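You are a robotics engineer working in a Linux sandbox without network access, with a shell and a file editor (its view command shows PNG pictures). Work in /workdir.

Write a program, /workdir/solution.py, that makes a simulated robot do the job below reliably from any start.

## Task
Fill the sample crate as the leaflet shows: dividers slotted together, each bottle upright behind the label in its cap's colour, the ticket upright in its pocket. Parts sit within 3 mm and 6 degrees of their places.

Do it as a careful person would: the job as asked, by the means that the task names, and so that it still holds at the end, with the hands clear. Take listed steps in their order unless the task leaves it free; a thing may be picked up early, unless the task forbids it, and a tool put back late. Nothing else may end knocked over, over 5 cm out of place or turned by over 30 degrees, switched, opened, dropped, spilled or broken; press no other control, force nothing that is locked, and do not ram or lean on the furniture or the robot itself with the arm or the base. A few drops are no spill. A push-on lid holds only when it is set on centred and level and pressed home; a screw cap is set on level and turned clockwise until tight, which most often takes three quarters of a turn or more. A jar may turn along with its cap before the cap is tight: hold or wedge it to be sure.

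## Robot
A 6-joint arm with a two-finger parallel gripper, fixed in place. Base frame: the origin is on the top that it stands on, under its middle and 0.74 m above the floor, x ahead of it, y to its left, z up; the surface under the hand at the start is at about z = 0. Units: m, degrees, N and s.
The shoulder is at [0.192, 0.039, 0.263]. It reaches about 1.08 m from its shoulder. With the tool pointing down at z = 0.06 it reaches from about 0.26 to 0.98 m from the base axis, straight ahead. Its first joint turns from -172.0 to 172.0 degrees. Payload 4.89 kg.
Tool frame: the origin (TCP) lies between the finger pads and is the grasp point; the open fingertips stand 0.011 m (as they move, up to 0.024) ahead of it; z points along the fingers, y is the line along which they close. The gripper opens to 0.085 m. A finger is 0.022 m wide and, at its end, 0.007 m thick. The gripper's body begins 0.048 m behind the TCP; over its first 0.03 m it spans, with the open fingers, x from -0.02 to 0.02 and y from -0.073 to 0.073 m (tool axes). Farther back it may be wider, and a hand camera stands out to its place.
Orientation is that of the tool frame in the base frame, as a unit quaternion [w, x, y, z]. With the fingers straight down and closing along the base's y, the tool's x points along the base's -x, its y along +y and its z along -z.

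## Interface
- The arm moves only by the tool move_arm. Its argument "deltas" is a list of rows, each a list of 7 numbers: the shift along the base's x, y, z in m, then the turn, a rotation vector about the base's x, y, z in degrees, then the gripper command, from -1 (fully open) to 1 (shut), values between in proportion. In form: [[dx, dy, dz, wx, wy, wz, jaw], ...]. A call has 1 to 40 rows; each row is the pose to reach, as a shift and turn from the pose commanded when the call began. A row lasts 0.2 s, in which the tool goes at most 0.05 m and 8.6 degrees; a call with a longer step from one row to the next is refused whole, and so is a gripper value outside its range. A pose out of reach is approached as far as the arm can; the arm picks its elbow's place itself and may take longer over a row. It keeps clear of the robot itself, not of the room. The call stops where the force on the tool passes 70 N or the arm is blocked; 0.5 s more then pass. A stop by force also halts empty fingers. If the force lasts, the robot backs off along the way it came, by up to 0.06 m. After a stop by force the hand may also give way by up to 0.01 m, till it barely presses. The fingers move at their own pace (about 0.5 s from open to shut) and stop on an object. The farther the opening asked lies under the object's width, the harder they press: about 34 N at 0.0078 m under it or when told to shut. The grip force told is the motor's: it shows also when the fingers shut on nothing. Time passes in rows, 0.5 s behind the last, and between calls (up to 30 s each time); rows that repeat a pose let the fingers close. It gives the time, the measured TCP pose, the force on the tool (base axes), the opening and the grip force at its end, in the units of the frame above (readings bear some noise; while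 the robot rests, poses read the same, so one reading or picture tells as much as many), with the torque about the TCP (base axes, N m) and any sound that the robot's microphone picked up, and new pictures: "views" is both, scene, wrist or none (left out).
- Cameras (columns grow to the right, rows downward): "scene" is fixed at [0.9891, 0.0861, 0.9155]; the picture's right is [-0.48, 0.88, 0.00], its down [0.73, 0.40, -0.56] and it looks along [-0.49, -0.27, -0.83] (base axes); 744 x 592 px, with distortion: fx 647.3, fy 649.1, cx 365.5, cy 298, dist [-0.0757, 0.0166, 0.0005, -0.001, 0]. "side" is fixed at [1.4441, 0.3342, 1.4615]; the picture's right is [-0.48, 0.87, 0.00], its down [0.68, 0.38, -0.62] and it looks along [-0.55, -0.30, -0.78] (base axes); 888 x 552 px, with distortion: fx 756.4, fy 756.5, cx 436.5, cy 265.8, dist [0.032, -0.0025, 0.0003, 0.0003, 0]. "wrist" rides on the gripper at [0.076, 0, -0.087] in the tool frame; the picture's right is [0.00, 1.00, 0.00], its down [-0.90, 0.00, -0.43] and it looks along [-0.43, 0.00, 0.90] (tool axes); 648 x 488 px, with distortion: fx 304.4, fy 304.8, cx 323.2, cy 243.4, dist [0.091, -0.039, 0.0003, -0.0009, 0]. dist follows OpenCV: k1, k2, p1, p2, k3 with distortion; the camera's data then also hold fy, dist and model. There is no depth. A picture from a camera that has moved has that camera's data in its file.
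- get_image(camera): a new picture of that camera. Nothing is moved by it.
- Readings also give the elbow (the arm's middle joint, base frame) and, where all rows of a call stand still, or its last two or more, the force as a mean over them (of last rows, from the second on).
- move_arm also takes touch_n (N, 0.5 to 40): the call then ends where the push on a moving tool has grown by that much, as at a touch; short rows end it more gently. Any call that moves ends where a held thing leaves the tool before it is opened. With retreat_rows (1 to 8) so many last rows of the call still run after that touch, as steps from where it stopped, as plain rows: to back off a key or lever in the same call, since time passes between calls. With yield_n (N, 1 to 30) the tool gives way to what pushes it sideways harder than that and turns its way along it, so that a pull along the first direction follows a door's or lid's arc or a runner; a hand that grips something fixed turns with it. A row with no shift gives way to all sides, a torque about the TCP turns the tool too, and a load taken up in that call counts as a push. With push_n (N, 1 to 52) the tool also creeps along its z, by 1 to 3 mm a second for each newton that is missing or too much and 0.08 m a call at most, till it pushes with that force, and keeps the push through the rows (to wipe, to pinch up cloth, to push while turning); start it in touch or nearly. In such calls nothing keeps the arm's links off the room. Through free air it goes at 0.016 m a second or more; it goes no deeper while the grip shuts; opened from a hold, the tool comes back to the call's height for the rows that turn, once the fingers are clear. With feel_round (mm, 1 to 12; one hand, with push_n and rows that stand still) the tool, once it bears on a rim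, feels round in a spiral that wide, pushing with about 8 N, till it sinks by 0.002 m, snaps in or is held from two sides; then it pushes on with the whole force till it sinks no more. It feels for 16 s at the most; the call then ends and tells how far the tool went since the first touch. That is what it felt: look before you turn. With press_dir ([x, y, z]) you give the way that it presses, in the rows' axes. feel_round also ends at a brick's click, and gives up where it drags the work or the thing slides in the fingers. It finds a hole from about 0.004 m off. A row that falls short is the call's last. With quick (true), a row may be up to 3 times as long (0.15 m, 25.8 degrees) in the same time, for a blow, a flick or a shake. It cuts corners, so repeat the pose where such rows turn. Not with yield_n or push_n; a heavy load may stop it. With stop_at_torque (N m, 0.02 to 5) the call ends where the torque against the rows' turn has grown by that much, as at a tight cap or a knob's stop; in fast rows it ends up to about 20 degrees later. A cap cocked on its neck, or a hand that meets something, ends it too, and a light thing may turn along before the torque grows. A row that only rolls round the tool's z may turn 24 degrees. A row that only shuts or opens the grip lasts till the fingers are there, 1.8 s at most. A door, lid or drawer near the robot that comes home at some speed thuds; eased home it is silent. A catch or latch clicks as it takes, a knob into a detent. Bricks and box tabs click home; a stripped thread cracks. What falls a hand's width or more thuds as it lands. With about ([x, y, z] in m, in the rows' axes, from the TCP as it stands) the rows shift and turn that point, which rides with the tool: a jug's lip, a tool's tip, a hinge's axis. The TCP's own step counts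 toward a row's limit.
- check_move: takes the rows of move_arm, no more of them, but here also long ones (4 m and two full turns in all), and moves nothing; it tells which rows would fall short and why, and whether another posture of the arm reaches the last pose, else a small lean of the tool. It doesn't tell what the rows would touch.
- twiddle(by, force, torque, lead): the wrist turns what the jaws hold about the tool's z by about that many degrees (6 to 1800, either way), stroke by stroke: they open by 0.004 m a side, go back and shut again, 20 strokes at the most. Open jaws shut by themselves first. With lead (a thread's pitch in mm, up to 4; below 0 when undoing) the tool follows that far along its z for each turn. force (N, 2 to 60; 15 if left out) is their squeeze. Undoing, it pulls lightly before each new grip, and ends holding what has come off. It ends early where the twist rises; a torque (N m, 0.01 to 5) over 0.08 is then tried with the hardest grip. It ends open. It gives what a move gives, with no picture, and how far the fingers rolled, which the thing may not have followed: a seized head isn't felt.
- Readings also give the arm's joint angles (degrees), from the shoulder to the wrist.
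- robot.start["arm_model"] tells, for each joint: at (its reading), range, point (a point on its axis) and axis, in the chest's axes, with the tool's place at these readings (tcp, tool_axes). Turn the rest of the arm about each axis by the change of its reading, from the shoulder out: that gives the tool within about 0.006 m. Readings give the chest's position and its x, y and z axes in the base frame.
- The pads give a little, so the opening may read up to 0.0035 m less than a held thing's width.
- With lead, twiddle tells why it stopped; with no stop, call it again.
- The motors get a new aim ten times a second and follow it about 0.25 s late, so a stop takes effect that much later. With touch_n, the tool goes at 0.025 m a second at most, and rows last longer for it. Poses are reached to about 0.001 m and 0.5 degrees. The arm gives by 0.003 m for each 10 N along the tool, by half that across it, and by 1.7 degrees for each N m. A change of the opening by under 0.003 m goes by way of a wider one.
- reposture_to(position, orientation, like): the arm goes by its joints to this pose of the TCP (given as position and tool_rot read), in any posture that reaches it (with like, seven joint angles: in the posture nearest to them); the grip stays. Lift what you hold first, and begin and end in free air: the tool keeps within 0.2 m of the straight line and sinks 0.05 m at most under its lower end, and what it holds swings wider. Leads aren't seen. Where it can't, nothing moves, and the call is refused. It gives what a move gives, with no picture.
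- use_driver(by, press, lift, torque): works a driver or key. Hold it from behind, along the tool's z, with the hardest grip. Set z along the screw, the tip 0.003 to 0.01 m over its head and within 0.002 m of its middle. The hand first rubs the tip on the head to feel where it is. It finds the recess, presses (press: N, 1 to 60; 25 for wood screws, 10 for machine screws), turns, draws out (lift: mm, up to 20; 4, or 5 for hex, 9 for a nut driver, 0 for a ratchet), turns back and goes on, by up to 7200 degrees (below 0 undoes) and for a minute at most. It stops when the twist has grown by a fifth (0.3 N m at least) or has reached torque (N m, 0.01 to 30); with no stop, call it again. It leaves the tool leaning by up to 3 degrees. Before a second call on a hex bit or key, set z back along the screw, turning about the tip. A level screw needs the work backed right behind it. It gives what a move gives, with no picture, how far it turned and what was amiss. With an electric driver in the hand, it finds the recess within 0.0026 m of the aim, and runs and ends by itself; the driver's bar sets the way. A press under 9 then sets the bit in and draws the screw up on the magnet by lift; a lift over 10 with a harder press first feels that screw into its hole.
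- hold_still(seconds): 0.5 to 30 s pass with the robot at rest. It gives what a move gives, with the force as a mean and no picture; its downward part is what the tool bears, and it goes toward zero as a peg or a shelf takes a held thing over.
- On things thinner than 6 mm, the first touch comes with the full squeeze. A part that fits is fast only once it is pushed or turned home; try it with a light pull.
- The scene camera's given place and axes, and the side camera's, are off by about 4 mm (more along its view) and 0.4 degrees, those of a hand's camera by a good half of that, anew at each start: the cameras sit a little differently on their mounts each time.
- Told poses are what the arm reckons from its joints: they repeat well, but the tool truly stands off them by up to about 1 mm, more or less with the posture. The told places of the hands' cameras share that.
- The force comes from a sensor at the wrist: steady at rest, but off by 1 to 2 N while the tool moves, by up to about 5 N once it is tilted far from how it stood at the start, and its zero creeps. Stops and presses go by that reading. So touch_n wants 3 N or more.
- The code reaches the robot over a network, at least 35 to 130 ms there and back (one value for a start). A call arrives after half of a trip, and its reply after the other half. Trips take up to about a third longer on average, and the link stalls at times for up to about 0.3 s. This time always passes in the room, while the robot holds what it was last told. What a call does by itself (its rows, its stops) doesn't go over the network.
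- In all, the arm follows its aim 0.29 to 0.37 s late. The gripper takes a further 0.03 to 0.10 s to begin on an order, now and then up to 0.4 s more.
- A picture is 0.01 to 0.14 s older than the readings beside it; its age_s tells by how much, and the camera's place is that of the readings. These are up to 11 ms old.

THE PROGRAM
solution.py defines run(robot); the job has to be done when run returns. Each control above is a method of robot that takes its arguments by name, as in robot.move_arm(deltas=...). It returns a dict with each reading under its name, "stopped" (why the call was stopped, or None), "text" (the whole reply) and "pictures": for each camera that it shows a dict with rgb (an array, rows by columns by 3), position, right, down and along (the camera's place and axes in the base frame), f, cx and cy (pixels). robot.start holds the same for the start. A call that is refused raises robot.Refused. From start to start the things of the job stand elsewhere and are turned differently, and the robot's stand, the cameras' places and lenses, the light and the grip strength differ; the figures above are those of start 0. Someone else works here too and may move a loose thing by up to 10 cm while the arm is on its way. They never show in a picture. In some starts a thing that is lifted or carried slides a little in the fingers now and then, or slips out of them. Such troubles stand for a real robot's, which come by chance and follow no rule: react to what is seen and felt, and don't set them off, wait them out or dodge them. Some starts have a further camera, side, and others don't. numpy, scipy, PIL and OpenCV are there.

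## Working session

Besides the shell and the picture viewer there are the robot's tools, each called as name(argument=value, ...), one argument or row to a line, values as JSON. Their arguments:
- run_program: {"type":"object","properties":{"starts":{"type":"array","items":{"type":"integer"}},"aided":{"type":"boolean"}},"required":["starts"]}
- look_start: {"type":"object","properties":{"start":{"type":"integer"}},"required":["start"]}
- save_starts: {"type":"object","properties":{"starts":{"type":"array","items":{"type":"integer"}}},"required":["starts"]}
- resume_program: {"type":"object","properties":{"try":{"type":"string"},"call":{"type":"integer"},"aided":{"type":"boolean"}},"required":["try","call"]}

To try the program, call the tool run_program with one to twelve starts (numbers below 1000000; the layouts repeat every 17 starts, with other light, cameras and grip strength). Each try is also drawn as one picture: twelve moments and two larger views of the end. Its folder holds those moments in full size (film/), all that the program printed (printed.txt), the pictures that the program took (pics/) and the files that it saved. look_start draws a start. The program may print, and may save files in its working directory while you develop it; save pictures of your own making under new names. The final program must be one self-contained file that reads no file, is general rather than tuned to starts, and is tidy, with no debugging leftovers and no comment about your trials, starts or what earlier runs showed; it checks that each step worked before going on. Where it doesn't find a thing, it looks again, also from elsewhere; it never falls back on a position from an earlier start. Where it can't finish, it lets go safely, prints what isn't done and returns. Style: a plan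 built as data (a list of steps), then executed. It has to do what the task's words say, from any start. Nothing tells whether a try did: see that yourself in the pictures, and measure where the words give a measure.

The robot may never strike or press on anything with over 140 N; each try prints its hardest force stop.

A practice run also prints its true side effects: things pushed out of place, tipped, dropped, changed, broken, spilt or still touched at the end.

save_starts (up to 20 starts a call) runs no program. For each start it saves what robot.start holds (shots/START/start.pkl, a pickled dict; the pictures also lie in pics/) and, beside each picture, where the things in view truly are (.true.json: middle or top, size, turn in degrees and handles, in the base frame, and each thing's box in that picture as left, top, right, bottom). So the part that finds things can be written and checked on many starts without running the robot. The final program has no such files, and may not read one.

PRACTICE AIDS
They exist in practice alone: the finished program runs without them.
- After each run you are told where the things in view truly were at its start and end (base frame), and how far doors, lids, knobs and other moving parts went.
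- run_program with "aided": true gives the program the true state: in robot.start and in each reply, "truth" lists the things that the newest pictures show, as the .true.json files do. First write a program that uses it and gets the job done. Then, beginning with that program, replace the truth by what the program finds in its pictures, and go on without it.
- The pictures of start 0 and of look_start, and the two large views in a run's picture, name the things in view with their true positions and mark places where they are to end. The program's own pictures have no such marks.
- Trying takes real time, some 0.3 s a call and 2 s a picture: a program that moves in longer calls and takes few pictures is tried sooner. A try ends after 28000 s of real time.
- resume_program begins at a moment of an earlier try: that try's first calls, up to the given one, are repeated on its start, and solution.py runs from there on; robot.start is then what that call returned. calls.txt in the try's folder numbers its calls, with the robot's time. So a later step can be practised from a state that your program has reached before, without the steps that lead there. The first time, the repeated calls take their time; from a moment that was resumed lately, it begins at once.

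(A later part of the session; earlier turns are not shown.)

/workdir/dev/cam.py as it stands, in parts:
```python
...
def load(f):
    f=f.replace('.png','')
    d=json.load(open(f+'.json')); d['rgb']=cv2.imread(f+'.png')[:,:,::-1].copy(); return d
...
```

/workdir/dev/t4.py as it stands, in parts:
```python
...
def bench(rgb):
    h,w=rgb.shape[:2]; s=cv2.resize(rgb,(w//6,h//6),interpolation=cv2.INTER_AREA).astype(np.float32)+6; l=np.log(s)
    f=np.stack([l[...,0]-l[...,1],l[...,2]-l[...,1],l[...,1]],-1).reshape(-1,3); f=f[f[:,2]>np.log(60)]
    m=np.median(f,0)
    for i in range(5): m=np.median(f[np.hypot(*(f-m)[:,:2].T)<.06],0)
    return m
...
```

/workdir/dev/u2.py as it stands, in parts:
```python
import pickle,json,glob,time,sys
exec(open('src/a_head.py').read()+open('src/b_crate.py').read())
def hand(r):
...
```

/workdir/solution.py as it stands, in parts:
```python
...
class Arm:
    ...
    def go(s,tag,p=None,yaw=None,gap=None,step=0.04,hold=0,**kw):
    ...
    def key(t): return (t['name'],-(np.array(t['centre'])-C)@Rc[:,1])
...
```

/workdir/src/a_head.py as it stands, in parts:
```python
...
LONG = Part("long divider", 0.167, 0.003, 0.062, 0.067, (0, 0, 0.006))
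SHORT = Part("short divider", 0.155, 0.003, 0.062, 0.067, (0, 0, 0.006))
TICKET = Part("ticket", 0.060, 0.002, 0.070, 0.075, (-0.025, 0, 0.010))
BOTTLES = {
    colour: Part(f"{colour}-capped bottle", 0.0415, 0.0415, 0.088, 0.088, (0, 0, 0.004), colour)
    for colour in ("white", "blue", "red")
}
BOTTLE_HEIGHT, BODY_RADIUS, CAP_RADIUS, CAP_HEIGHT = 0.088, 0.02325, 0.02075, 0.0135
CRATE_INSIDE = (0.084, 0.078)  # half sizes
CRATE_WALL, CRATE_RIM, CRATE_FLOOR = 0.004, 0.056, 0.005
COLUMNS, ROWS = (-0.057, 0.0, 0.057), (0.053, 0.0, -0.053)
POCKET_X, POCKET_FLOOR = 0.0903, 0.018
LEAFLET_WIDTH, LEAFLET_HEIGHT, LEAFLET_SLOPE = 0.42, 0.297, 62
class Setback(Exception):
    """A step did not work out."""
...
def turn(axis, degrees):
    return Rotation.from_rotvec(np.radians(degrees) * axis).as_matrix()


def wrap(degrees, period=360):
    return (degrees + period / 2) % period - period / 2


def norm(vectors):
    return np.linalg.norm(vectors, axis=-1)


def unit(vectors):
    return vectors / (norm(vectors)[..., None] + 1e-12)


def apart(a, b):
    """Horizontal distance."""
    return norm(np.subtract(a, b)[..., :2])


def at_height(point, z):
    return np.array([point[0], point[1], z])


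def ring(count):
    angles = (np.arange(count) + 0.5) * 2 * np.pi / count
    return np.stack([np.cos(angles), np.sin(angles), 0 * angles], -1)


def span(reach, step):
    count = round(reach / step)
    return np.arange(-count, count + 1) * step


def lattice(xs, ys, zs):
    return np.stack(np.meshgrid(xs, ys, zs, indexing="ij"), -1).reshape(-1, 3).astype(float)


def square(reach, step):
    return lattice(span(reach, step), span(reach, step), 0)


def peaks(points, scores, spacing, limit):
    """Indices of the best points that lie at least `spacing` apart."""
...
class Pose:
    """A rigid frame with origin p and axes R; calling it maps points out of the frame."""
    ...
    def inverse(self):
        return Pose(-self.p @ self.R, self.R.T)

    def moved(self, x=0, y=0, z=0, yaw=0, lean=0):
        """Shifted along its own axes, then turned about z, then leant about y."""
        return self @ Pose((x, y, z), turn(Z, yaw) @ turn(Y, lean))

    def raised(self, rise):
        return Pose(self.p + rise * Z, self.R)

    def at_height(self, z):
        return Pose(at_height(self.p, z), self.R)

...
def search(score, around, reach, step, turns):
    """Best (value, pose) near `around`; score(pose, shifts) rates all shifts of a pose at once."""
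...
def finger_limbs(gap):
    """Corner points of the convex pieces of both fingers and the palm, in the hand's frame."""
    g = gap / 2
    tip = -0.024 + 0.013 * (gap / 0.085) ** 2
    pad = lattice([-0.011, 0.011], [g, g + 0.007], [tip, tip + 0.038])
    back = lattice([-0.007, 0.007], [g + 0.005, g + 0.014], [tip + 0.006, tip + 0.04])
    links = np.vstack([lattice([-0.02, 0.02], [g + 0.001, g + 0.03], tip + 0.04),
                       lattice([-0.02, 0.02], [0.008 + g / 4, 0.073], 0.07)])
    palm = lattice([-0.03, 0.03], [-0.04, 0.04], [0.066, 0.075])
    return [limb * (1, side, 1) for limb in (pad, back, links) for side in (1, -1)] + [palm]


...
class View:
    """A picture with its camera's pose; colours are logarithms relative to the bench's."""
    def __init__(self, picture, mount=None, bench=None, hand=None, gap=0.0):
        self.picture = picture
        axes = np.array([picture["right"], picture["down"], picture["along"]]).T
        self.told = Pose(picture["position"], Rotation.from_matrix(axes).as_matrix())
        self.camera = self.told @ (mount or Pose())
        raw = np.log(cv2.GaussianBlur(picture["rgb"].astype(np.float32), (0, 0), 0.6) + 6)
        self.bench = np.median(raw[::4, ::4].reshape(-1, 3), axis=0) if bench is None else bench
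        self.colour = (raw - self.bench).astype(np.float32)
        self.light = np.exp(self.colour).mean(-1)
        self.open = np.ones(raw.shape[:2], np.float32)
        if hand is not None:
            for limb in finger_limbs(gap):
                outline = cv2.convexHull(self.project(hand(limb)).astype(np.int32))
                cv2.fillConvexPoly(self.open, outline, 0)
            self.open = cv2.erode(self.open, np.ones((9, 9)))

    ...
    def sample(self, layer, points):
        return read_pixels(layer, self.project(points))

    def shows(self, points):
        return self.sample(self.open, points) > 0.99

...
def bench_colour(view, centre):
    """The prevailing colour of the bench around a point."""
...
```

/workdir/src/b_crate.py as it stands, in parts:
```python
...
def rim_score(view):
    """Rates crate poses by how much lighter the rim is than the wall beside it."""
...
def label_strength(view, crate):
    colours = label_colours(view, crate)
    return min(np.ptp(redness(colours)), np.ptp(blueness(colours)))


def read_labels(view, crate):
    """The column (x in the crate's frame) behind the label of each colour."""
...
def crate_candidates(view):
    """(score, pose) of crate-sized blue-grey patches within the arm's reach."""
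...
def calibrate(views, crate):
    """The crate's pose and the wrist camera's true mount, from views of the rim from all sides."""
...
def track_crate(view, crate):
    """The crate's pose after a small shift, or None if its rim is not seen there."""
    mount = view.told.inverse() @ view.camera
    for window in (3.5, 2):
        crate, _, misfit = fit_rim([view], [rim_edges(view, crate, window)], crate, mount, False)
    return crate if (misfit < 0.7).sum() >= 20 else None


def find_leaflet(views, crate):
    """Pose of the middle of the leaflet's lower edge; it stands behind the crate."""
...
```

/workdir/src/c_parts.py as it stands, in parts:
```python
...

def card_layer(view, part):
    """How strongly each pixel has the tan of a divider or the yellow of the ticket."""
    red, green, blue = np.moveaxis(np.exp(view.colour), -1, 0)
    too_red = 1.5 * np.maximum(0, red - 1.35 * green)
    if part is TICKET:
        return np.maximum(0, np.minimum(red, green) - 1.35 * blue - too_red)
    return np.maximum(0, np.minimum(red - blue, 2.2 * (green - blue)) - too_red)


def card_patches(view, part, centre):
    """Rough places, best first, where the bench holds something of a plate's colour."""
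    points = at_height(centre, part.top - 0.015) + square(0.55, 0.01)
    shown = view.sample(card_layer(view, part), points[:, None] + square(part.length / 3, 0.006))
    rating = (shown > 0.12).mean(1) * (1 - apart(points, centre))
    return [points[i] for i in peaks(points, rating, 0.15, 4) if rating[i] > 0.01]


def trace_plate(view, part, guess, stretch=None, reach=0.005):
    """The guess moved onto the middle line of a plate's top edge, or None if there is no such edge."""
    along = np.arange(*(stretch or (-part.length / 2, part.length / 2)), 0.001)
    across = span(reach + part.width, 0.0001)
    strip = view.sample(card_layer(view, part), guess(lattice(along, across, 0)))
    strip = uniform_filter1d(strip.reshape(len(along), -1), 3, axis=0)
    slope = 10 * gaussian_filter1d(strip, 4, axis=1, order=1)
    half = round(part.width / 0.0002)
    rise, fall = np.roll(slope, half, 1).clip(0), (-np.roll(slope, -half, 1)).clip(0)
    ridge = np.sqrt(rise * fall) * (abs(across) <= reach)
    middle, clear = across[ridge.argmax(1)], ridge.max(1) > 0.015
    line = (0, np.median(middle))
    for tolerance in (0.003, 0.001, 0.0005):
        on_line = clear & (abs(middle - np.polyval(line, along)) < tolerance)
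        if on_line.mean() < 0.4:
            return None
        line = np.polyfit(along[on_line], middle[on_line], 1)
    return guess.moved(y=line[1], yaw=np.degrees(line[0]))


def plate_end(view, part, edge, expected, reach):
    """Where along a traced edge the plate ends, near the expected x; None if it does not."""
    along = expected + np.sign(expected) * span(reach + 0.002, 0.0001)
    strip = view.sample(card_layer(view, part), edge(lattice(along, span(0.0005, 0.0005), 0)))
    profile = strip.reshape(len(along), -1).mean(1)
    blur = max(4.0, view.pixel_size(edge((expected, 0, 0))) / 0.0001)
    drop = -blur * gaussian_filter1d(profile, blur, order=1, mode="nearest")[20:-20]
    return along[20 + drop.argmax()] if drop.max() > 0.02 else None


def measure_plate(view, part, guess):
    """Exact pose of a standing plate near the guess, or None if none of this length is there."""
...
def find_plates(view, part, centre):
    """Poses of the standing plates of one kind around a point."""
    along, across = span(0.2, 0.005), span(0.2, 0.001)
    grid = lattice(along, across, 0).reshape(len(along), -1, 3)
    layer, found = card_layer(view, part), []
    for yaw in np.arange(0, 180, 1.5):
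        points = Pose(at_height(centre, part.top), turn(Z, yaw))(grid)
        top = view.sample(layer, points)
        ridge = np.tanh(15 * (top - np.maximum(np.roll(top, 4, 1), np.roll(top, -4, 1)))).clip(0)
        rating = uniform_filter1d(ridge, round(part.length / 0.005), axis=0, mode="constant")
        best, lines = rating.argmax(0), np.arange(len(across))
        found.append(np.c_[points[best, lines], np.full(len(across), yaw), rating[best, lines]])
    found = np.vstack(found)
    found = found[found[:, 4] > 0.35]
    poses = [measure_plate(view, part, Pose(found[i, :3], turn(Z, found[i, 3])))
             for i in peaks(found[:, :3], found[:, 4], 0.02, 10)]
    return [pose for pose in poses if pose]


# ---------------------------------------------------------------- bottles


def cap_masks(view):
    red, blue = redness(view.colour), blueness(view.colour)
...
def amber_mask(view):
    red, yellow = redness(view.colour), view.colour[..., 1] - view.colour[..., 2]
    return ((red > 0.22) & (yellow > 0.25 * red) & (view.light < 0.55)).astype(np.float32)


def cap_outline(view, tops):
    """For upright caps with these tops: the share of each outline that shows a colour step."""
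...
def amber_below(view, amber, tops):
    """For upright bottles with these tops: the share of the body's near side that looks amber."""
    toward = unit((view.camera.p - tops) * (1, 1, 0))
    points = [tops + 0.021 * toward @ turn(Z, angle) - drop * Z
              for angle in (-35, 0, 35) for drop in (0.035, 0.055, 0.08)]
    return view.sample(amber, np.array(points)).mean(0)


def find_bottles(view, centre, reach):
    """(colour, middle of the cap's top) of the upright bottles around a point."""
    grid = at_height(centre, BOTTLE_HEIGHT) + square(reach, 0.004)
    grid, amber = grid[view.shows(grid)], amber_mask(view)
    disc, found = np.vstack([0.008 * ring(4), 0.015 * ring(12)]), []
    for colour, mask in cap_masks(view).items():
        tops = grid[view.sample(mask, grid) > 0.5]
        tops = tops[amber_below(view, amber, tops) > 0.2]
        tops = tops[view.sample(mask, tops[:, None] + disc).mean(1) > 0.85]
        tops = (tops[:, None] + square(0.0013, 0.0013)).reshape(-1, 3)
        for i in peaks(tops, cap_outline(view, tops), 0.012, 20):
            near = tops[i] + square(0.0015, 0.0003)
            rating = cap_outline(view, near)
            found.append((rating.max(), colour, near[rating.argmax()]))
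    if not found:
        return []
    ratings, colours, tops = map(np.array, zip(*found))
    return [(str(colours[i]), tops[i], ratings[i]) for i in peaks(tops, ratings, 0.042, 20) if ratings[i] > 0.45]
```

View /workdir/v/a.png

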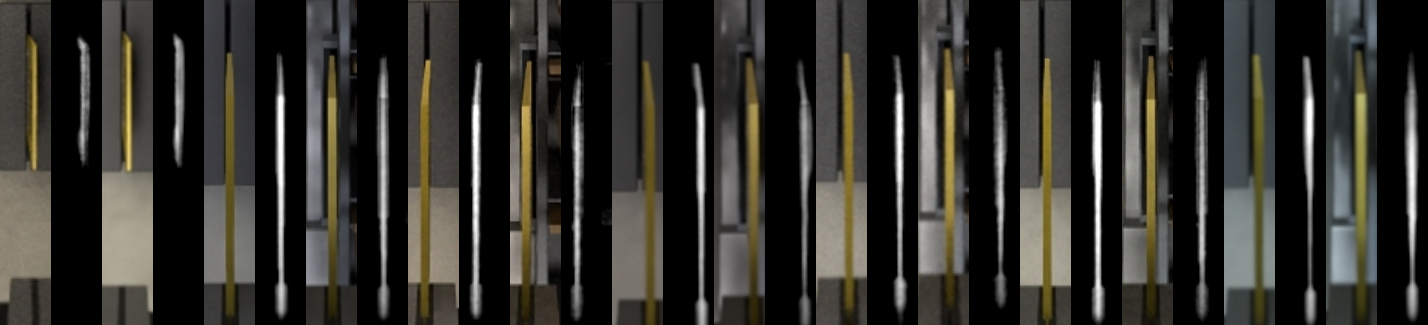

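```bash
cd /workdir; python - <<'E'
s=open('src/c_parts.py').read()
a=s.index("def card_layer"); b=s.index("def trace_plate")
s=s[:a]+'''def card_patches(view, part, centre):
    """Rough places, best first, where the bench holds something of a plate's colour."""
    yellow = view.colour[..., 1] - view.colour[..., 2] > 0.62
    mask = (view.card > 0.12) & (yellow == (part is TICKET))
    points = at_height(centre, part.top - 0.015) + square(0.55, 0.01)
    shown = view.sample(mask.astype(np.float32), points[:, None] + square(part.length / 3, 0.006))
    rating = shown.mean(1) * (1 - apart(points, centre)) * (apart(points, centre) > 0.15)
    return [points[i] for i in peaks(points, rating, 0.15, 2) if rating[i] > 0.03]


'''+s[b:]
s=s.replace("card_layer(view, part), guess","view.card, guess").replace("card_layer(view, part), edge","view.card, edge")
s=s.replace("    layer, found = card_layer(view, part), []\n","    found = []\n").replace("view.sample(layer, points)","view.sample(view.card, points)")
s=s.replace("def plate_end(view, part, edge","def plate_end(view, edge").replace("plate_end(view, part, edge","plate_end(view, edge")
s=s.replace('''

# ---------------------------------------------------------------- bottles
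''','''

def plate_in_hand(view, part, expected):
    """Exact pose of a held plate, or None if it no longer hangs as it was gripped."""
    half = part.length / 2
    edge = trace_plate(view, part, expected, (part.grip[0] + 0.022, half - 0.002), 0.003)
    if edge is None:
        return None
    camera = edge.inverse()(view.camera.p)
    if part is TICKET:
        scale = camera[2] / (camera[2] + part.height)
        lower_corner = camera[0] + (half - camera[0]) * scale
        end = plate_end(view, edge, lower_corner, 0.004)
        return edge if end is not None and abs(end - lower_corner) < 0.0015 * scale else None
    near = plate_end(view, edge, half, 0.008)
    far = plate_end(view, edge, -half, 0.02)
    if near is None or far is None or abs(near - far - part.length) > 0.006:
        return None
    return edge.moved(x=near - half)


# ---------------------------------------------------------------- bottles
''')
a=s.index("def find_bottles")
s=s[:a]+'''def find_bottles(view, centre, reach, least):
    """(colour, middle of the cap's top) of upright bottles whose outline rates at `least`."""
    grid = at_height(centre, BOTTLE_HEIGHT) + square(reach, 0.004)
    grid, amber = grid[view.shows(grid) & (apart(grid, centre) < reach)], amber_mask(view)
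    disc, found = np.vstack([0.008 * ring(4), 0.015 * ring(12)]), []
    for colour, mask in cap_masks(view).items():
        tops = grid[view.sample(mask, grid) > 0.5]
        tops = tops[amber_below(view, amber, tops) > 0.2]
        tops = tops[view.sample(mask, tops[:, None] + disc).mean(1) > 0.85]
        tops = (tops[:, None] + square(0.0013, 0.0013)).reshape(-1, 3)
        for i in peaks(tops, cap_outline(view, tops), 0.012, 20):
            found.append((colour, *fit_cap(view, tops[i], 0.0015)))
    found = [bottle for bottle in found if bottle[2] >= least]
    if not found:
        return []
    _, tops, ratings = map(np.array, zip(*found))
    return [found[i][:2] for i in peaks(tops, ratings, 0.042, 20)]


def fit_cap(view, top, reach):
    """The place near `top`, at the same height, where a cap's outline fits best, and its rating."""
    tops = top + square(reach, 0.0003)
    rating = cap_outline(view, tops)
    return tops[rating.argmax()], rating.max()


def cap_at(view, colour, top, reach):
    """Exact top of a cap of this colour near `top`, or None."""
    top, rating = fit_cap(view, top, reach)
    coloured = view.sample(cap_masks(view)[colour], top + 0.012 * ring(12)).mean()
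    return top if rating > 0.5 and coloured > 0.6 else None


'''
open('src/c_parts.py','w').write(s)
s=open('src/a_head.py').read()
s=s.replace('''        self.light = np.exp(self.colour).mean(-1)
''','''        red, green, blue = np.moveaxis(np.exp(self.colour), -1, 0)
        self.light = (red + green + blue) / 3
        warmth = np.minimum(red - blue, 2.2 * (green - blue))
        self.card = (warmth - 1.5 * (red - 1.35 * green).clip(0)).clip(0)  # tan or yellow
''').replace("[g + 0.001, g + 0.03], tip + 0.04)","[g + 0.001, g + 0.03], tip + 0.047)").replace("[tip + 0.006, tip + 0.04])","[tip + 0.006, tip + 0.047])")
open('src/a_head.py','w').write(s)
E
cat > src/d_arm.py <<'E'
# ---------------------------------------------------------------- arm

FULL_GAP = 0.085
TOOL_TO_HAND = np.diag([1.0, -1.0, -1.0])
CAMERA_X = 0.076  # the wrist camera's place along the hand's x
WRIST_Z, WRIST_OFFSET = 0.242, 0.127  # the wrist's place behind the TCP and beside the arm's plane
MAX_ROLL = 165


class Arm:
    """Moves the hand between poses and keeps the latest reading."""

    def __init__(self, robot):
        self.robot, self.reading = robot, robot.start
        self.axis = np.array(robot.start["arm_model"]["point"][0], float)
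        self.aim, self.opening = self.pose, FULL_GAP

    @property
    def pose(self):
        w, *xyz = self.reading["tool_rot"]
        return Pose(self.reading["position"], Rotation.from_quat([*xyz, w]).as_matrix() @ TOOL_TO_HAND)

    @property
    def gap(self):
        return self.reading["finger_gap"]

    def bearing(self, hand):
        """About the first joint's angle at a pose."""
        x, y, _ = hand(WRIST_Z * Z) - self.axis
        return np.degrees(np.arctan2(y, x) - np.arcsin(min(1, WRIST_OFFSET / np.hypot(x, y))))

    def roll(self, hand):
        """About the last joint's angle at a pose."""
        return wrap(self.bearing(hand) - hand.yaw + 180)

    def strain(self, hand):
        """How far the wrist is outside the ring that it reaches with ease."""
        radius = apart(hand(WRIST_Z * Z), self.axis)
        return max(0, 0.26 - radius, radius - 0.88)

    def easiest(self, hands):
        return min(hands, key=lambda hand: abs(self.roll(hand)))

    def between(self, start, goal, step):
        """Poses along a straight line that turn the way round which the last joint allows."""
        swing = self.bearing(goal) - self.bearing(start) - self.roll(goal) + self.roll(start)
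        leans = [Rotation.from_matrix(turn(Z, -pose.yaw) @ pose.R).as_rotvec(degrees=True)
                 for pose in (start, goal)]
        count = 1 + int(max(norm(goal.p - start.p) / step, np.hypot(swing, norm(leans[1] - leans[0])) / 8))
        return [Pose(start.p + t * (goal.p - start.p),
                     turn(Z, start.yaw + t * swing) @ turn(leans[0] + t * (leans[1] - leans[0]), 1))
                for t in np.arange(1, count + 1) / count]

    def rows(self, poses):
        jaw = float(np.clip(1 - 2 * self.opening / FULL_GAP, -1, 1))
        turns = Rotation.from_matrix([pose.R @ self.aim.R.T for pose in poses]).as_rotvec(degrees=True)
        return [[*map(float, pose.p - self.aim.p), *map(float, vector), jaw]
                for pose, vector in zip(poses, turns)]

    def path(self, goals, step):
        return [pose for start, goal in zip([self.aim, *goals], goals)
                for pose in self.between(start, goal, step)]

    def reaches(self, *goals):
        way = self.path(goals[:1], 0.04)
        reply = self.robot.check_move(deltas=self.rows([*way[:-1:4], *goals]))
        return "would fall short" not in reply

    def move(self, *goals, gap=None, step=0.04, touch=None):
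        """Goes through the goals; tells whether a touch of `touch` newtons ended the move."""
        self.opening = self.opening if gap is None else gap
        poses = self.path(goals or [self.aim], step)
        while poses:
            count = 40 if touch else 21
            batch, poses = poses[:count], poses[count:]
            guard = {"touch_n": touch} if touch else {}
            self.reading = self.robot.move_arm(deltas=self.rows(batch), **guard)
            short = any(key.startswith("out of reach") for key in self.reading)
            stopped = self.reading["stopped"]
            if not (short or stopped):
                self.aim = batch[-1]
                continue
            if touch and not short and "left the tool" not in stopped:
                way = unit(batch[-1].p - self.aim.p)
                self.aim = Pose(self.aim.p + way * (way @ (self.pose.p - self.aim.p)), batch[-1].R)
                return True
            self.aim = self.pose
            raise Setback(stopped or "a pose is out of reach")
        return False


class Eyes:
    """Takes pictures and keeps what has been learnt about each camera."""

    def __init__(self, arm):
        self.arm, self.mounts, self.bench = arm, {}, {}
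        self.fixed = [name for name in arm.robot.start["pictures"] if name != "wrist"]

    def view(self, name, picture):
        hand = self.arm.pose if name == "wrist" else None
        return View(picture, self.mounts.get(name), self.bench.get(name), hand, self.arm.gap)

    def look(self, name="wrist"):
        return self.view(name, self.arm.robot.get_image(camera=name)["pictures"][name])


def hand_points(gap):
    """Points on the outside of the fingers, the gripper's body and the wrist camera."""
    fingers = [(limb[:, None] + limb[None]).reshape(-1, 3) / 2 for limb in finger_limbs(gap)]
    body = [0.048 * ring(12) + z * Z for z in (0.075, 0.11, 0.15, 0.19)]
    camera = lattice([0.05, 0.08, 0.11], [-0.035, 0, 0.035], [0.075, 0.11, 0.14])
    return np.unique(np.vstack([*fingers, *body, camera]), axis=0)


E
cat > src/e_job.py <<'E'
# ---------------------------------------------------------------- the job

SAFE_HEIGHT = 0.35  # the hand is above everything on the bench
CARRY_HEIGHT = 0.20  # a held part is above the bottles
ATTEMPTS = 6
NUDGES = [(0, 0), (1, 0), (-1, 0), (0, 1), (0, -1), (2, 0), (-2, 0)]  # tried when a part does not enter


@dataclass(frozen=True)
class Step:
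    part: Part
    place: Pose  # of the seated part, in the crate's frame
    turns: tuple  # turns about its upright axis with which it may go in
    entry: float  # height above its seat at which it meets the crate
    free: float  # height above its seat below which nothing can catch it
    touch: float  # force that ends its way down
    release: float  # opening that frees it without touching its neighbours


def make_plan(columns):
    """The leaflet's steps; `columns` gives the column behind the label of each colour."""
    def seated(part, x, y, yaw=0, floor=CRATE_FLOOR):
        return Pose((x, y, floor + part.height), turn(Z, yaw))

    plan = [Step(LONG, seated(LONG, 0, y), (0, 180), 0.051, 0.025, 8, 0.02) for y in (0.0265, -0.0265)]
    plan += [Step(SHORT, seated(SHORT, x, 0, 90), (0, 180), 0.062, 0.025, 8, 0.02) for x in (-0.0285, 0.0285)]
    plan += [Step(part, seated(part, columns[colour], y), (43, 137, 223, 317), 0.062, 0.03, 8, 0.052)
             for colour, part in BOTTLES.items() for y in ROWS]
    plan += [Step(TICKET, seated(TICKET, POCKET_X, 0, 90, POCKET_FLOOR), (0, 180), 0.038, 0.01, 4, 0.008)]
    return plan


class Job:
    """Knows where things stand and carries out the steps of the plan."""

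    def __init__(self, robot):
        self.arm = Arm(robot)
        self.eyes = Eyes(self.arm)
        self.crate = self.leaflet = self.overview = None
        self.bottles = []  # (colour, top) of those that stand on the bench
        self.load = None  # (part, its pose in the hand)

    # ------------------------------------------------------------ finding the crate

    def survey(self):
        """Finds the crate and the leaflet, calibrates the cameras and reads the labels."""
        arm, eyes = self.arm, self.eyes
        arm.move(arm.aim.at_height(max(SAFE_HEIGHT, arm.aim.p[2])))
        crate = self.find_crate()
        for name in eyes.fixed:
            view = eyes.look(name)
            eyes.bench[name] = bench_colour(view, crate.p)
        hands = sorted((crate.moved(yaw=90 * k) for k in range(4)), key=arm.roll)
        hands = [hand.moved(yaw=arm.roll(hand) - np.clip(arm.roll(hand), -150, 150)) for hand in hands]
        views = []
        for index, x, y, z in [(0, -0.02, 0, 0.16), (1, -0.06, 0.04, 0.26), (1, 0, -0.03, 0.17),
                               (2, -0.02, 0, 0.16), (3, 0, 0.03, 0.17), (3, -0.06, -0.04, 0.26)]:
            arm.move(hands[index].moved(x, y, z))
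            views.append(eyes.look())
        self.crate, eyes.mounts["wrist"] = calibrate(views, crate)
        fixed = [self.align(name) for name in eyes.fixed]
        rating, leaflet = find_leaflet(fixed, self.crate)
        if rating < 0.5:
            _, leaflet = find_leaflet(fixed + views, self.crate)
        self.leaflet = leaflet
        self.note_bottles(fixed)
        return read_labels(max(views, key=lambda view: label_strength(view, self.crate)), self.crate)

    def align(self, name):
        """Corrects a fixed camera's place by where it first saw the crate; gives that first view."""
        picture = self.arm.robot.start["pictures"][name]
        view = self.eyes.view(name, picture)
        rating, seen = search(rim_score(view), self.crate, 0.03, 0.001, [0])
        if rating > 0.6:
            self.eyes.mounts[name] = Pose((self.crate.p - seen.p) @ view.told.R)
        return self.eyes.view(name, picture)

    def crate_spots(self):
        """Places to look for the crate: where the fixed cameras see it, then all round the arm."""
        for name in self.eyes.fixed:
            rated = sorted(crate_candidates(self.eyes.look(name)), key=lambda found: -found[0])
            yield from (pose.p for rating, pose in rated if rating > 0.85)
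        for bearing in (-70, -40, -10, 20, 50):
            yield self.arm.axis + turn(Z, bearing) @ (0.55 * X)

    def find_crate(self):
        arm = self.arm
        for spot in self.crate_spots():
            above = self.facing_out(at_height(spot, SAFE_HEIGHT))
            halfway = unit(unit(at_height(above.p, 0)) + unit(at_height(arm.aim.p, 0)))
            arm.move(self.facing_out(at_height(halfway * apart(above.p, 0), SAFE_HEIGHT)), above)
            view = self.eyes.look()
            for rating, crate in sorted(crate_candidates(view), key=lambda found: -found[0]):
                if rating > 0.85:
                    self.eyes.bench["wrist"] = bench_colour(view, crate.p)
                    arm.move(self.facing_out(at_height(crate.p, SAFE_HEIGHT)))
                    return crate
        raise Setback("the crate is not to be seen")

    def facing_out(self, point):
        """The upright hand at a point with its last joint in the middle of its range."""
        return Pose(point).moved(yaw=self.arm.bearing(Pose(point)) + 180)

    # ------------------------------------------------------------ moving about

    def travel(self, goal, gap=None):
        """Goes to a pose at carrying height and in front of the leaflet."""
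        start = self.arm.aim
        height = max(CARRY_HEIGHT, goal.p[2])
        way = [start.at_height(height)]
        if apart(start.p, goal.p) > 0.05:
            for end in (start, goal):
                x, y, _ = self.leaflet.inverse()(end.p)
                if y > -0.02:
                    way.append(Pose(self.leaflet((x, -0.03, height)), end.R))
        self.arm.move(*way, goal.at_height(height), goal, gap=gap)

    def clearance(self, points, but=None):
        """Least distance of points from the leaflet, the crate and the bottles other than `but`."""
        x, y, z = self.leaflet.inverse()(points).T
        slope = np.radians(LEAFLET_SLOPE)
        gaps = [np.max([abs(x) - LEAFLET_WIDTH / 2, z * np.cos(slope) - y * np.sin(slope),
                        z - LEAFLET_HEIGHT * np.sin(slope)], axis=0) - 0.012]
        x, y, z = self.crate.inverse()(points).T
        gaps.append(np.max([abs(x) - 0.097, abs(y) - 0.084, z - 0.095], axis=0))
        gaps += [np.maximum(apart(points, top) - BODY_RADIUS, z - top[2])
                 for _, top in self.bottles if but is None or apart(top, but) > 0.03]
        return np.min(gaps)

    def vantage_points(self):
        """Wrist views from high above the bench all round the crate."""
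        for x, y in [(0.2, -0.05), (0.36, -0.05), (0.1, -0.22), (-0.25, -0.05)]:
            hand = self.facing_out(self.crate((x, y, SAFE_HEIGHT)))
            if self.arm.reaches(hand):
                self.travel(hand, gap=FULL_GAP)
                yield self.eyes.look()

    def in_crate(self, point):
        return (abs(self.crate.inverse()(point)[:2]) < np.add(CRATE_INSIDE, 0.012)).all()

    # ------------------------------------------------------------ fetching plates

    def plate_sightings(self, part):
        """Standing plates of one kind outside the crate, from ever wider searches."""
        def listed():
            found = find_plates(*self.overview[:1], part, self.overview[1])
            return [pose for pose in found if not self.in_crate(pose.p)]

        if self.overview:
            yield from listed()
        for views in (map(self.eyes.look, self.eyes.fixed), self.vantage_points()):
            for view in views:
                for spot in card_patches(view, part, self.crate.p):
                    hand = self.arm.easiest(Pose(at_height(spot, CARRY_HEIGHT), self.crate.R).moved(yaw=yaw)
                                            for yaw in (0, 180))
                    if self.clearance(hand(hand_points(FULL_GAP))) > 0 and self.arm.reaches(hand):
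                        self.travel(hand, gap=FULL_GAP)
                        self.overview = (self.eyes.look(), spot)
                        yield from listed()

    def fetch_plate(self, step):
        part, arm = step.part, self.arm
        for plate in self.plate_sightings(part):
            plate = min((plate, plate.moved(yaw=180)), key=lambda pose: max(
                abs(arm.roll(pose)), abs(arm.roll(self.seat_for(step, pose)))))
            self.travel(plate.moved(part.length / 2 - 0.008 - CAMERA_X, 0, 0.06), gap=0.03)
            plate = measure_plate(self.eyes.look(), part, plate)
            if plate:
                self.pick(part, plate, plate.moved(*part.grip), 0.02)
                return plate
        raise Setback(f"no standing {part.name} is to be seen")

    # ------------------------------------------------------------ fetching bottles

    def note_bottles(self, views, centre=None, reach=0.6, least=0.78):
        """Adds the bottles in these views to the known ones; gives those seen."""
        seen = [(colour, top) for view in views
                for colour, top in find_bottles(view, self.crate.p if centre is None else centre, reach, least)
                if not self.in_crate(top)]
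        for colour, top in seen:
            self.forget_bottle(top)
            self.bottles.append((colour, top))
        return seen

    def forget_bottle(self, top):
        self.bottles = [known for known in self.bottles if apart(known[1], top) > 0.04]

    def nearest_bottle(self, colour, point):
        """Top of the bottle of this colour nearest to a point; looks around if none is known."""
        def known():
            return [top for name, top in self.bottles if name == colour]

        if not known():
            self.note_bottles(map(self.eyes.look, self.eyes.fixed))
        views = self.vantage_points()
        while not known():
            view = next(views, None)
            if view is None:
                raise Setback(f"no standing bottle with a {colour} cap is to be seen")
            self.note_bottles([view, *map(self.eyes.look, self.eyes.fixed)], least=0.72)
        return min(known(), key=lambda top: apart(top, point))

    def bottle_grasp(self, part, top):
        """(hand pose, opening) for a cap: clear of the neighbours, in reach, as upright as can be."""
        arm, options = self.arm, []
        for gap in (0.062, 0.052):
            points = hand_points(gap)
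            for lean in span(40, 10):
                for yaw in range(0, 360, 15):
                    hand = Pose(top).moved(*part.grip, yaw=yaw, lean=lean)
                    room = self.clearance(hand(points), but=top)
                    if room > 0.001 and abs(arm.roll(hand)) < MAX_ROLL:
                        cost = (abs(lean) + 1000 * arm.strain(hand) - 500 * min(room, 0.012) - 400 * gap
                                + abs(arm.roll(hand) - arm.roll(arm.aim)) / 50)
                        options.append((cost, hand, gap))
        for _, hand, gap in sorted(options, key=lambda option: option[0])[:80]:
            if arm.reaches(hand.at_height(CARRY_HEIGHT), hand.raised(0.05), hand):
                return hand, gap
        raise Setback(f"a {part.name} cannot be reached")

    def fetch_bottle(self, step):
        """Picks a bottle by its cap; one that needs a leaning hand is first brought nearer."""
        part, arm, top = step.part, self.arm, self.crate.p
        for _ in range(8):
            top = self.nearest_bottle(part.colour, top)
            hand, gap = self.bottle_grasp(part, top)
            self.travel(hand.raised(0.06), gap=gap)
            self.forget_bottle(top)
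            seen = [found for colour, found in self.note_bottles([self.eyes.look()], top, 0.14, 0.62)
                    if colour == part.colour and apart(found, top) < 0.012]
            if not seen:
                continue
            hand = Pose(seen[0] + part.grip, hand.R)
            if self.clearance(hand(hand_points(gap)), but=top) < 0:
                continue
            self.pick(part, Pose(seen[0]).moved(yaw=hand.yaw), hand, gap)
            self.forget_bottle(top)
            if hand.tilt < 1:
                return None
            top = self.set_down()
        raise Setback(f"no {part.name} stays where it was seen")

    # ------------------------------------------------------------ holding

    def pick(self, part, pose, hand, gap):
        """Grips a part at `pose` from above with the hand at `hand`, and lifts it."""
        arm = self.arm
        arm.move(hand.raised(0.045), hand.raised(0.028), gap=gap, step=0.02)
        if arm.move(hand, touch=6):
            raise Setback(f"the fingers met something on the way to the {part.name}")
        arm.move(gap=0)
        held = arm.pose.inverse() @ pose
        self.load = (part, Pose(held.p * (1, 0, 1), hand.R.T @ pose.R))
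        self.check_grip()
        arm.move(hand.raised(0.03), step=0.015)

    def check_grip(self):
        part, _ = self.load
        if not max(0.4 * part.width, part.width - 0.005) < self.arm.gap < part.width + 0.007:
            self.load = None
            raise Setback(f"the {part.name} is not in the fingers")

    def spare_spot(self):
        """A free place on the bench in front of the crate."""
        spots = self.crate(lattice(span(0.15, 0.03), [-0.17, -0.2, -0.23], 0.05))
        return at_height(max(spots, key=lambda spot: min(self.clearance(spot[None]), 0.09)
                             - self.arm.strain(Pose(spot)) - 0.05 * apart(spot, self.crate.p)), 0)

    def set_down(self):
        """Stands the held bottle on a free spot and lets go of it; gives its top."""
        part, held = self.load
        arm, top = self.arm, self.spare_spot() + BOTTLE_HEIGHT * Z
        hands = [Pose(top).moved(yaw=yaw) @ held.inverse() for yaw in range(0, 360, 15)]
        hands = [hand for hand in hands if self.clearance(hand(hand_points(FULL_GAP))) > 0.005]
        hands.sort(key=lambda hand: abs(arm.roll(hand) - arm.roll(arm.aim)))
        hand = next((hand for hand in hands if arm.reaches(hand.at_height(CARRY_HEIGHT), hand)), None)
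        if hand is None:
            raise Setback("there is no room to set the bottle down")
        self.travel(hand.raised(0.02))
        arm.move(hand.raised(-0.01), step=0.003, touch=5)
        arm.move(gap=0.07)
        self.load = None
        self.bottles.append((part.colour, top))
        arm.move(arm.aim.moved(z=0.05))
        return top

    def look_at_load(self):
        """Measures the held part and the crate in one picture; tells if the part hangs as gripped."""
        self.check_grip()
        part, held = self.load
        view, hand = self.eyes.look(), self.arm.pose
        self.crate = track_crate(view, self.crate) or self.crate
        if part.colour:
            top = cap_at(view, part.colour, hand(held.p), 0.008)
            return top is not None and apart(top, hand(held.p)) < 0.002
        pose = plate_in_hand(view, part, hand @ held)
        if pose:
            self.load = (part, hand.inverse() @ pose)
        return pose is not None

    # ------------------------------------------------------------ placing

    def seat_for(self, step, source):
        """The seated part's pose, turned as suits the arm; the ticket's front ends facing outward."""
        seats = [self.crate @ step.place.moved(yaw=angle) for angle in step.turns]
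        if step.part is TICKET:
            return min(seats, key=lambda seat: abs(wrap(seat.yaw - source.yaw - 90)))
        return self.arm.easiest(seats)

    def insert(self, step, source):
        """Lowers the held part into its place until it is felt to be home, and lets go."""
        arm = self.arm

        def goal(x=0, y=0):
            return self.seat_for(step, source).moved(x, y) @ self.load[1].inverse()

        self.travel(goal().raised(max(step.entry + 0.02, 0.1 if step.part.colour else 0)))
        if not self.look_at_load():
            print("SLID?", step.part.name)
        sag = arm.aim.p - arm.pose.p
        for x, y in 0.0013 * np.array(NUDGES):
            hand = goal(x, y)
            arm.move(hand.raised(step.entry + 0.006), step=0.015)
            arm.move(hand.raised(-0.004), step=0.002 if step.part is TICKET else 0.004, touch=step.touch)
            self.check_grip()
            if arm.pose.p[2] - hand.p[2] < step.free:
                break
        else:
            raise Setback(f"the {step.part.name} does not go in")
        if arm.pose.p[2] - hand.p[2] > 0.0015:
            arm.move(hand.raised(-0.004), step=0.002, touch=2 * step.touch)
        arm.move(gap=step.release)
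        self.load = None
        arm.move(arm.aim.raised(0.035), step=0.015)

    def inspect(self, yaw):
        """A view of the whole crate from above."""
        hand = Pose(self.crate.p).moved(yaw=yaw).moved(x=-0.01, z=0.17)
        self.arm.move(self.arm.aim.at_height(0.17), hand, gap=FULL_GAP)
        view = self.eyes.look()
        self.crate = track_crate(view, self.crate) or self.crate
        return view

    def misplacement(self, step, view):
        """How far the step's part appears from its place; infinite if it is not there."""
        place = self.crate @ step.place
        if step.part.colour:
            top = cap_at(view, step.part.colour, place.p, 0.008)
            return np.inf if top is None else apart(top, place.p)
        edge = trace_plate(view, step.part, place, reach=0.008)
        return np.inf if edge is None else apart(edge.p, place.p)

    def carry_out(self, step):
        for _ in range(ATTEMPTS):
            try:
                source = (self.fetch_bottle if step.part.colour else self.fetch_plate)(step)
                self.insert(step, source)
                if self.misplacement(step, self.inspect(self.arm.aim.yaw)) < 0.008:
                    return
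            except Setback as trouble:
                print(f"{step.part.name}: {trouble}")
                self.arm.move(self.arm.aim.at_height(CARRY_HEIGHT))
                self.arm.move(gap=FULL_GAP)
        raise Setback(f"the {step.part.name} could not be placed")


def run(robot):
    job = Job(robot)
    try:
        for step in make_plan(job.survey()):
            job.carry_out(step)
    except Setback as trouble:
        print(f"Not finished: {trouble}")
E
cat > dev/wrap.py <<'E'


# ---- DEV WRAPPER
import builtins as _b, pickle as _pk, time as _tm, traceback as _tb
_F=open('log.txt','w'); _LOG=[]; _S={'truth':[], 'n':0, 'all':{}}
def _p(*a): _b.print(*a,file=_F,flush=True)
def print(*a): _p('PRINT',*a); _b.print(str(' '.join(map(str,a)))[:110])
np.set_printoptions(suppress=True,linewidth=200)
_STD=('stopped','text','time','position','tool_rot','contact_force','mean force','torque','finger_gap','grasp_force','joint angles','elbow',"joints allow a turn about the tool's z of",'chest position','chest axes','truth','pictures')
class _Rob:
    def __init__(s,r): s.r=r; s.start=r.start; s.Refused=r.Refused
    def __getattr__(s,n):
        def f(**k):
            r=getattr(s.r,n)(**k); _S['n']+=1
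            if r.get('truth'): _S['truth']=r['truth']
            _LOG.append((_S['n'],n,{a:b for a,b in r.items() if a!='pictures'}))
            ex={a:str(b)[:150] for a,b in r.items() if a not in _STD and not a.startswith('stopped')}
            if n=='move_arm': _p(' ',_S['n'],r['time'],len(k['deltas']),k.get('touch_n',''),np.round(r['position'],4),'J7',r['joint angles'][6],r['finger_gap'],r['contact_force'],(r['stopped'] or '')[:60],ex or '')
            else: _p(' ',_S['n'],n,k.get('camera',''),ex or '')
            return r
        return f
def _true(name,p):
    T=[t for t in _S['truth'] if name in t['name']]
    return min(T,key=lambda t:apart(t['centre'],p)) if T else None
def _err(name,pose,h):
    t=_true(name,pose.p)
    if t is None: return '-'
    e=pose.inverse()(t['centre'])+[-.0035 if 'crate' in name else 0,0,h/2]
    return f"{np.round(e*1000,1)} yaw {wrap(t['yaw']-pose.yaw,180):.1f} tilt {t.get('tilt')}"
def _hook(name,post):
    g=getattr(Job,name)
    def f(s,*a,**k):
        r=g(s,*a,**k)
        try: _p(name.upper(),post(s,r,*a))
        except Exception as e: _p('hookerr',name,repr(e))
        return r
    setattr(Job,name,f)
_hook('survey',lambda s,r:(r,np.round(s.eyes.mounts['wrist'].p*1000,1),np.round(Rotation.from_matrix(s.eyes.mounts['wrist'].R).as_rotvec(degrees=True),2),_err('crate',s.crate,.056)))
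_hook('look_at_load',lambda s,r,*a:(s.load[0].name,r,np.round((s.load[1].p+s.load[0].grip)*1000,1),round(float(s.load[1].yaw),2),'true',_err(s.load[0].name,s.arm.pose@s.load[1],s.load[0].height),'crate',_err('crate',s.crate,.056)))
_hook('misplacement',lambda s,r,st,*a:(st.part.name,np.round(np.array(r)*1000,1).tolist(),'true',_err(st.part.name,s.crate@st.place,st.part.height)))
_run=run
_ji=Job.__init__
def _init(s,*a): _ji(s,*a); _S['job']=s
Job.__init__=_init
def run(robot):
    t=_tm.time()
    try: _run(_Rob(robot))
    except Exception: _p(_tb.format_exc()); _b.print(_tb.format_exc()[-400:])
    finally:
        j=_S['job']; P=lambda q:q and (q.p,q.R)
        _pk.dump(dict(log=_LOG,mounts={k:P(v) for k,v in j.eyes.mounts.items()},bench=j.eyes.bench,crate=P(j.crate),leaflet=P(j.leaflet)),open('log.pkl','wb'))
        _p('REAL',round(_tm.time()-t),'cpu',round(_tm.process_time()))
E
cat > dev/mk.sh <<'E'
cd /workdir; cat src/*.py > solution.py; [ "$1" = clean ] || cat dev/wrap.py $1 >> solution.py; python -c "import ast;ast.parse(open('solution.py').read())"
E
sh dev/mk.sh; wc -l solution.py
```

```text
1088 solution.py
```

run_program(
  starts=[12,3],
  aided=true,
)

```text
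start 12: the program ran to its end; ended at 410 s after 275 calls; force stops 0; side effects: none; picture: runs/007_start12/film.png
truly, at the start (base frame, m): long divider middle [0.325, -0.29, 0.036], turned -90.0 degrees; short divider middle [0.245, -0.29, 0.036], turned -90.0 degrees; long divider middle [0.365, -0.29, 0.036], turned -90.0 degrees; short divider middle [0.285, -0.29, 0.037], turned -90.0 degrees; lot ticket middle [0.206, -0.29, 0.04], turned -90.0 degrees; white-capped bottle middle [0.274, -0.825, 0.044], turned 70.0 degrees; white-capped bottle middle [0.129, -0.704, 0.044], turned -69.0 degrees; white-capped bottle middle [0.439, -0.857, 0.044], turned -138.0 degrees; blue-capped bottle middle [0.166, -0.941, 0.044], turned -32.0 degrees; blue-capped bottle middle [0.436, -0.725, 0.044], turned 173.0 degrees; blue-capped bottle middle [0.103, -0.83, 0.044], turned -45.0 degrees; red-capped bottle middle [0.213, -0.7, 0.044], turned 4.0 degrees; red-capped bottle middle [0.295, -0.744, 0.044], turned 176.0 degrees; red-capped bottle middle [0.31, -0.913, 0.044], turned 85.0 degrees; leaflet middle [0.529, -0.44, 0.133], turned -94.0 degrees; sample crate middle [0.275, -0.553, 0.028], turned -90.0 degrees
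truly, at the end (base frame, m): long divider middle [0.302, -0.55, 0.036], turned -90.0 degrees; short divider middle [0.276, -0.579, 0.036], turned 0.0 degrees; long divider middle [0.249, -0.55, 0.036], turned -90.0 degrees; short divider middle [0.276, -0.521, 0.036], turned 0.0 degrees; lot ticket middle [0.276, -0.641, 0.053], turned 0.0 degrees; white-capped bottle middle [0.276, -0.494, 0.049], turned 68.0 degrees; white-capped bottle middle [0.33, -0.493, 0.049], turned -101.0 degrees; white-capped bottle middle [0.222, -0.494, 0.049], turned -140.0 degrees; blue-capped bottle middle [0.222, -0.55, 0.049], turned -18.0 degrees; blue-capped bottle middle [0.329, -0.55, 0.049], turned 171.0 degrees; blue-capped bottle middle [0.276, -0.55, 0.049], turned -33.0 degrees; red-capped bottle middle [0.329, -0.607, 0.049], turned 16.0 degrees; red-capped bottle middle [0.276, -0.607, 0.049], turned 175.0 degrees; red-capped bottle middle [0.223, -0.607, 0.049], turned 83.0 degrees; sample crate middle [0.275, -0.553, 0.028], turned -90.0 degrees; leaflet middle [0.529, -0.44, 0.133], turned -94.0 degrees

start 3: the program ran to its end; ended at 383 s after 351 calls; force stops 0; side effects: none; picture: runs/007_start3/film.png
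truly, at the start (base frame, m): long divider middle [0.802, 0.414, 0.036], turned -135.0 degrees; short divider middle [0.746, 0.47, 0.036], turned -135.0 degrees; long divider middle [0.831, 0.386, 0.036], turned -135.0 degrees; short divider middle [0.774, 0.442, 0.037], turned -135.0 degrees; lot ticket middle [0.719, 0.498, 0.04], turned -135.0 degrees; white-capped bottle middle [0.388, 0.071, 0.044], turned 25.0 degrees; white-capped bottle middle [0.352, 0.314, 0.044], turned -145.0 degrees; white-capped bottle middle [0.421, -0.086, 0.044], turned -38.0 degrees; blue-capped bottle middle [0.261, 0.161, 0.044], turned -49.0 degrees; blue-capped bottle middle [0.502, 0.062, 0.044], turned 79.0 degrees; blue-capped bottle middle [0.4, 0.21, 0.044], turned -57.0 degrees; red-capped bottle middle [0.463, 0.168, 0.044], turned -17.0 degrees; red-capped bottle middle [0.528, -0.035, 0.044], turned 177.0 degrees; red-capped bottle middle [0.326, 0.006, 0.044], turned 48.0 degrees
truly, at the end (base frame, m): long divider middle [0.602, 0.246, 0.036], turned -135.0 degrees; short divider middle [0.563, 0.245, 0.036], turned 135.0 degrees; long divider middle [0.564, 0.283, 0.036], turned -135.0 degrees; short divider middle [0.603, 0.285, 0.036], turned 135.0 degrees; lot ticket middle [0.521, 0.201, 0.053], turned -45.0 degrees; white-capped bottle middle [0.625, 0.306, 0.049], turned 42.0 degrees; white-capped bottle middle [0.662, 0.269, 0.049], turned -113.0 degrees; white-capped bottle middle [0.587, 0.344, 0.049], turned 9.0 degrees; blue-capped bottle middle [0.544, 0.302, 0.049], turned -47.0 degrees; blue-capped bottle middle [0.584, 0.265, 0.049], turned 96.0 degrees; blue-capped bottle middle [0.62, 0.227, 0.049], turned -54.0 degrees; red-capped bottle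 middle [0.581, 0.187, 0.049], turned -15.0 degrees; red-capped bottle middle [0.543, 0.225, 0.049], turned -150.0 degrees; red-capped bottle middle [0.505, 0.263, 0.049], turned 96.0 degrees; sample crate middle [0.581, 0.262, 0.028], turned -135.0 degrees; leaflet middle [0.833, 0.161, 0.133], turned -136.0 degrees
```

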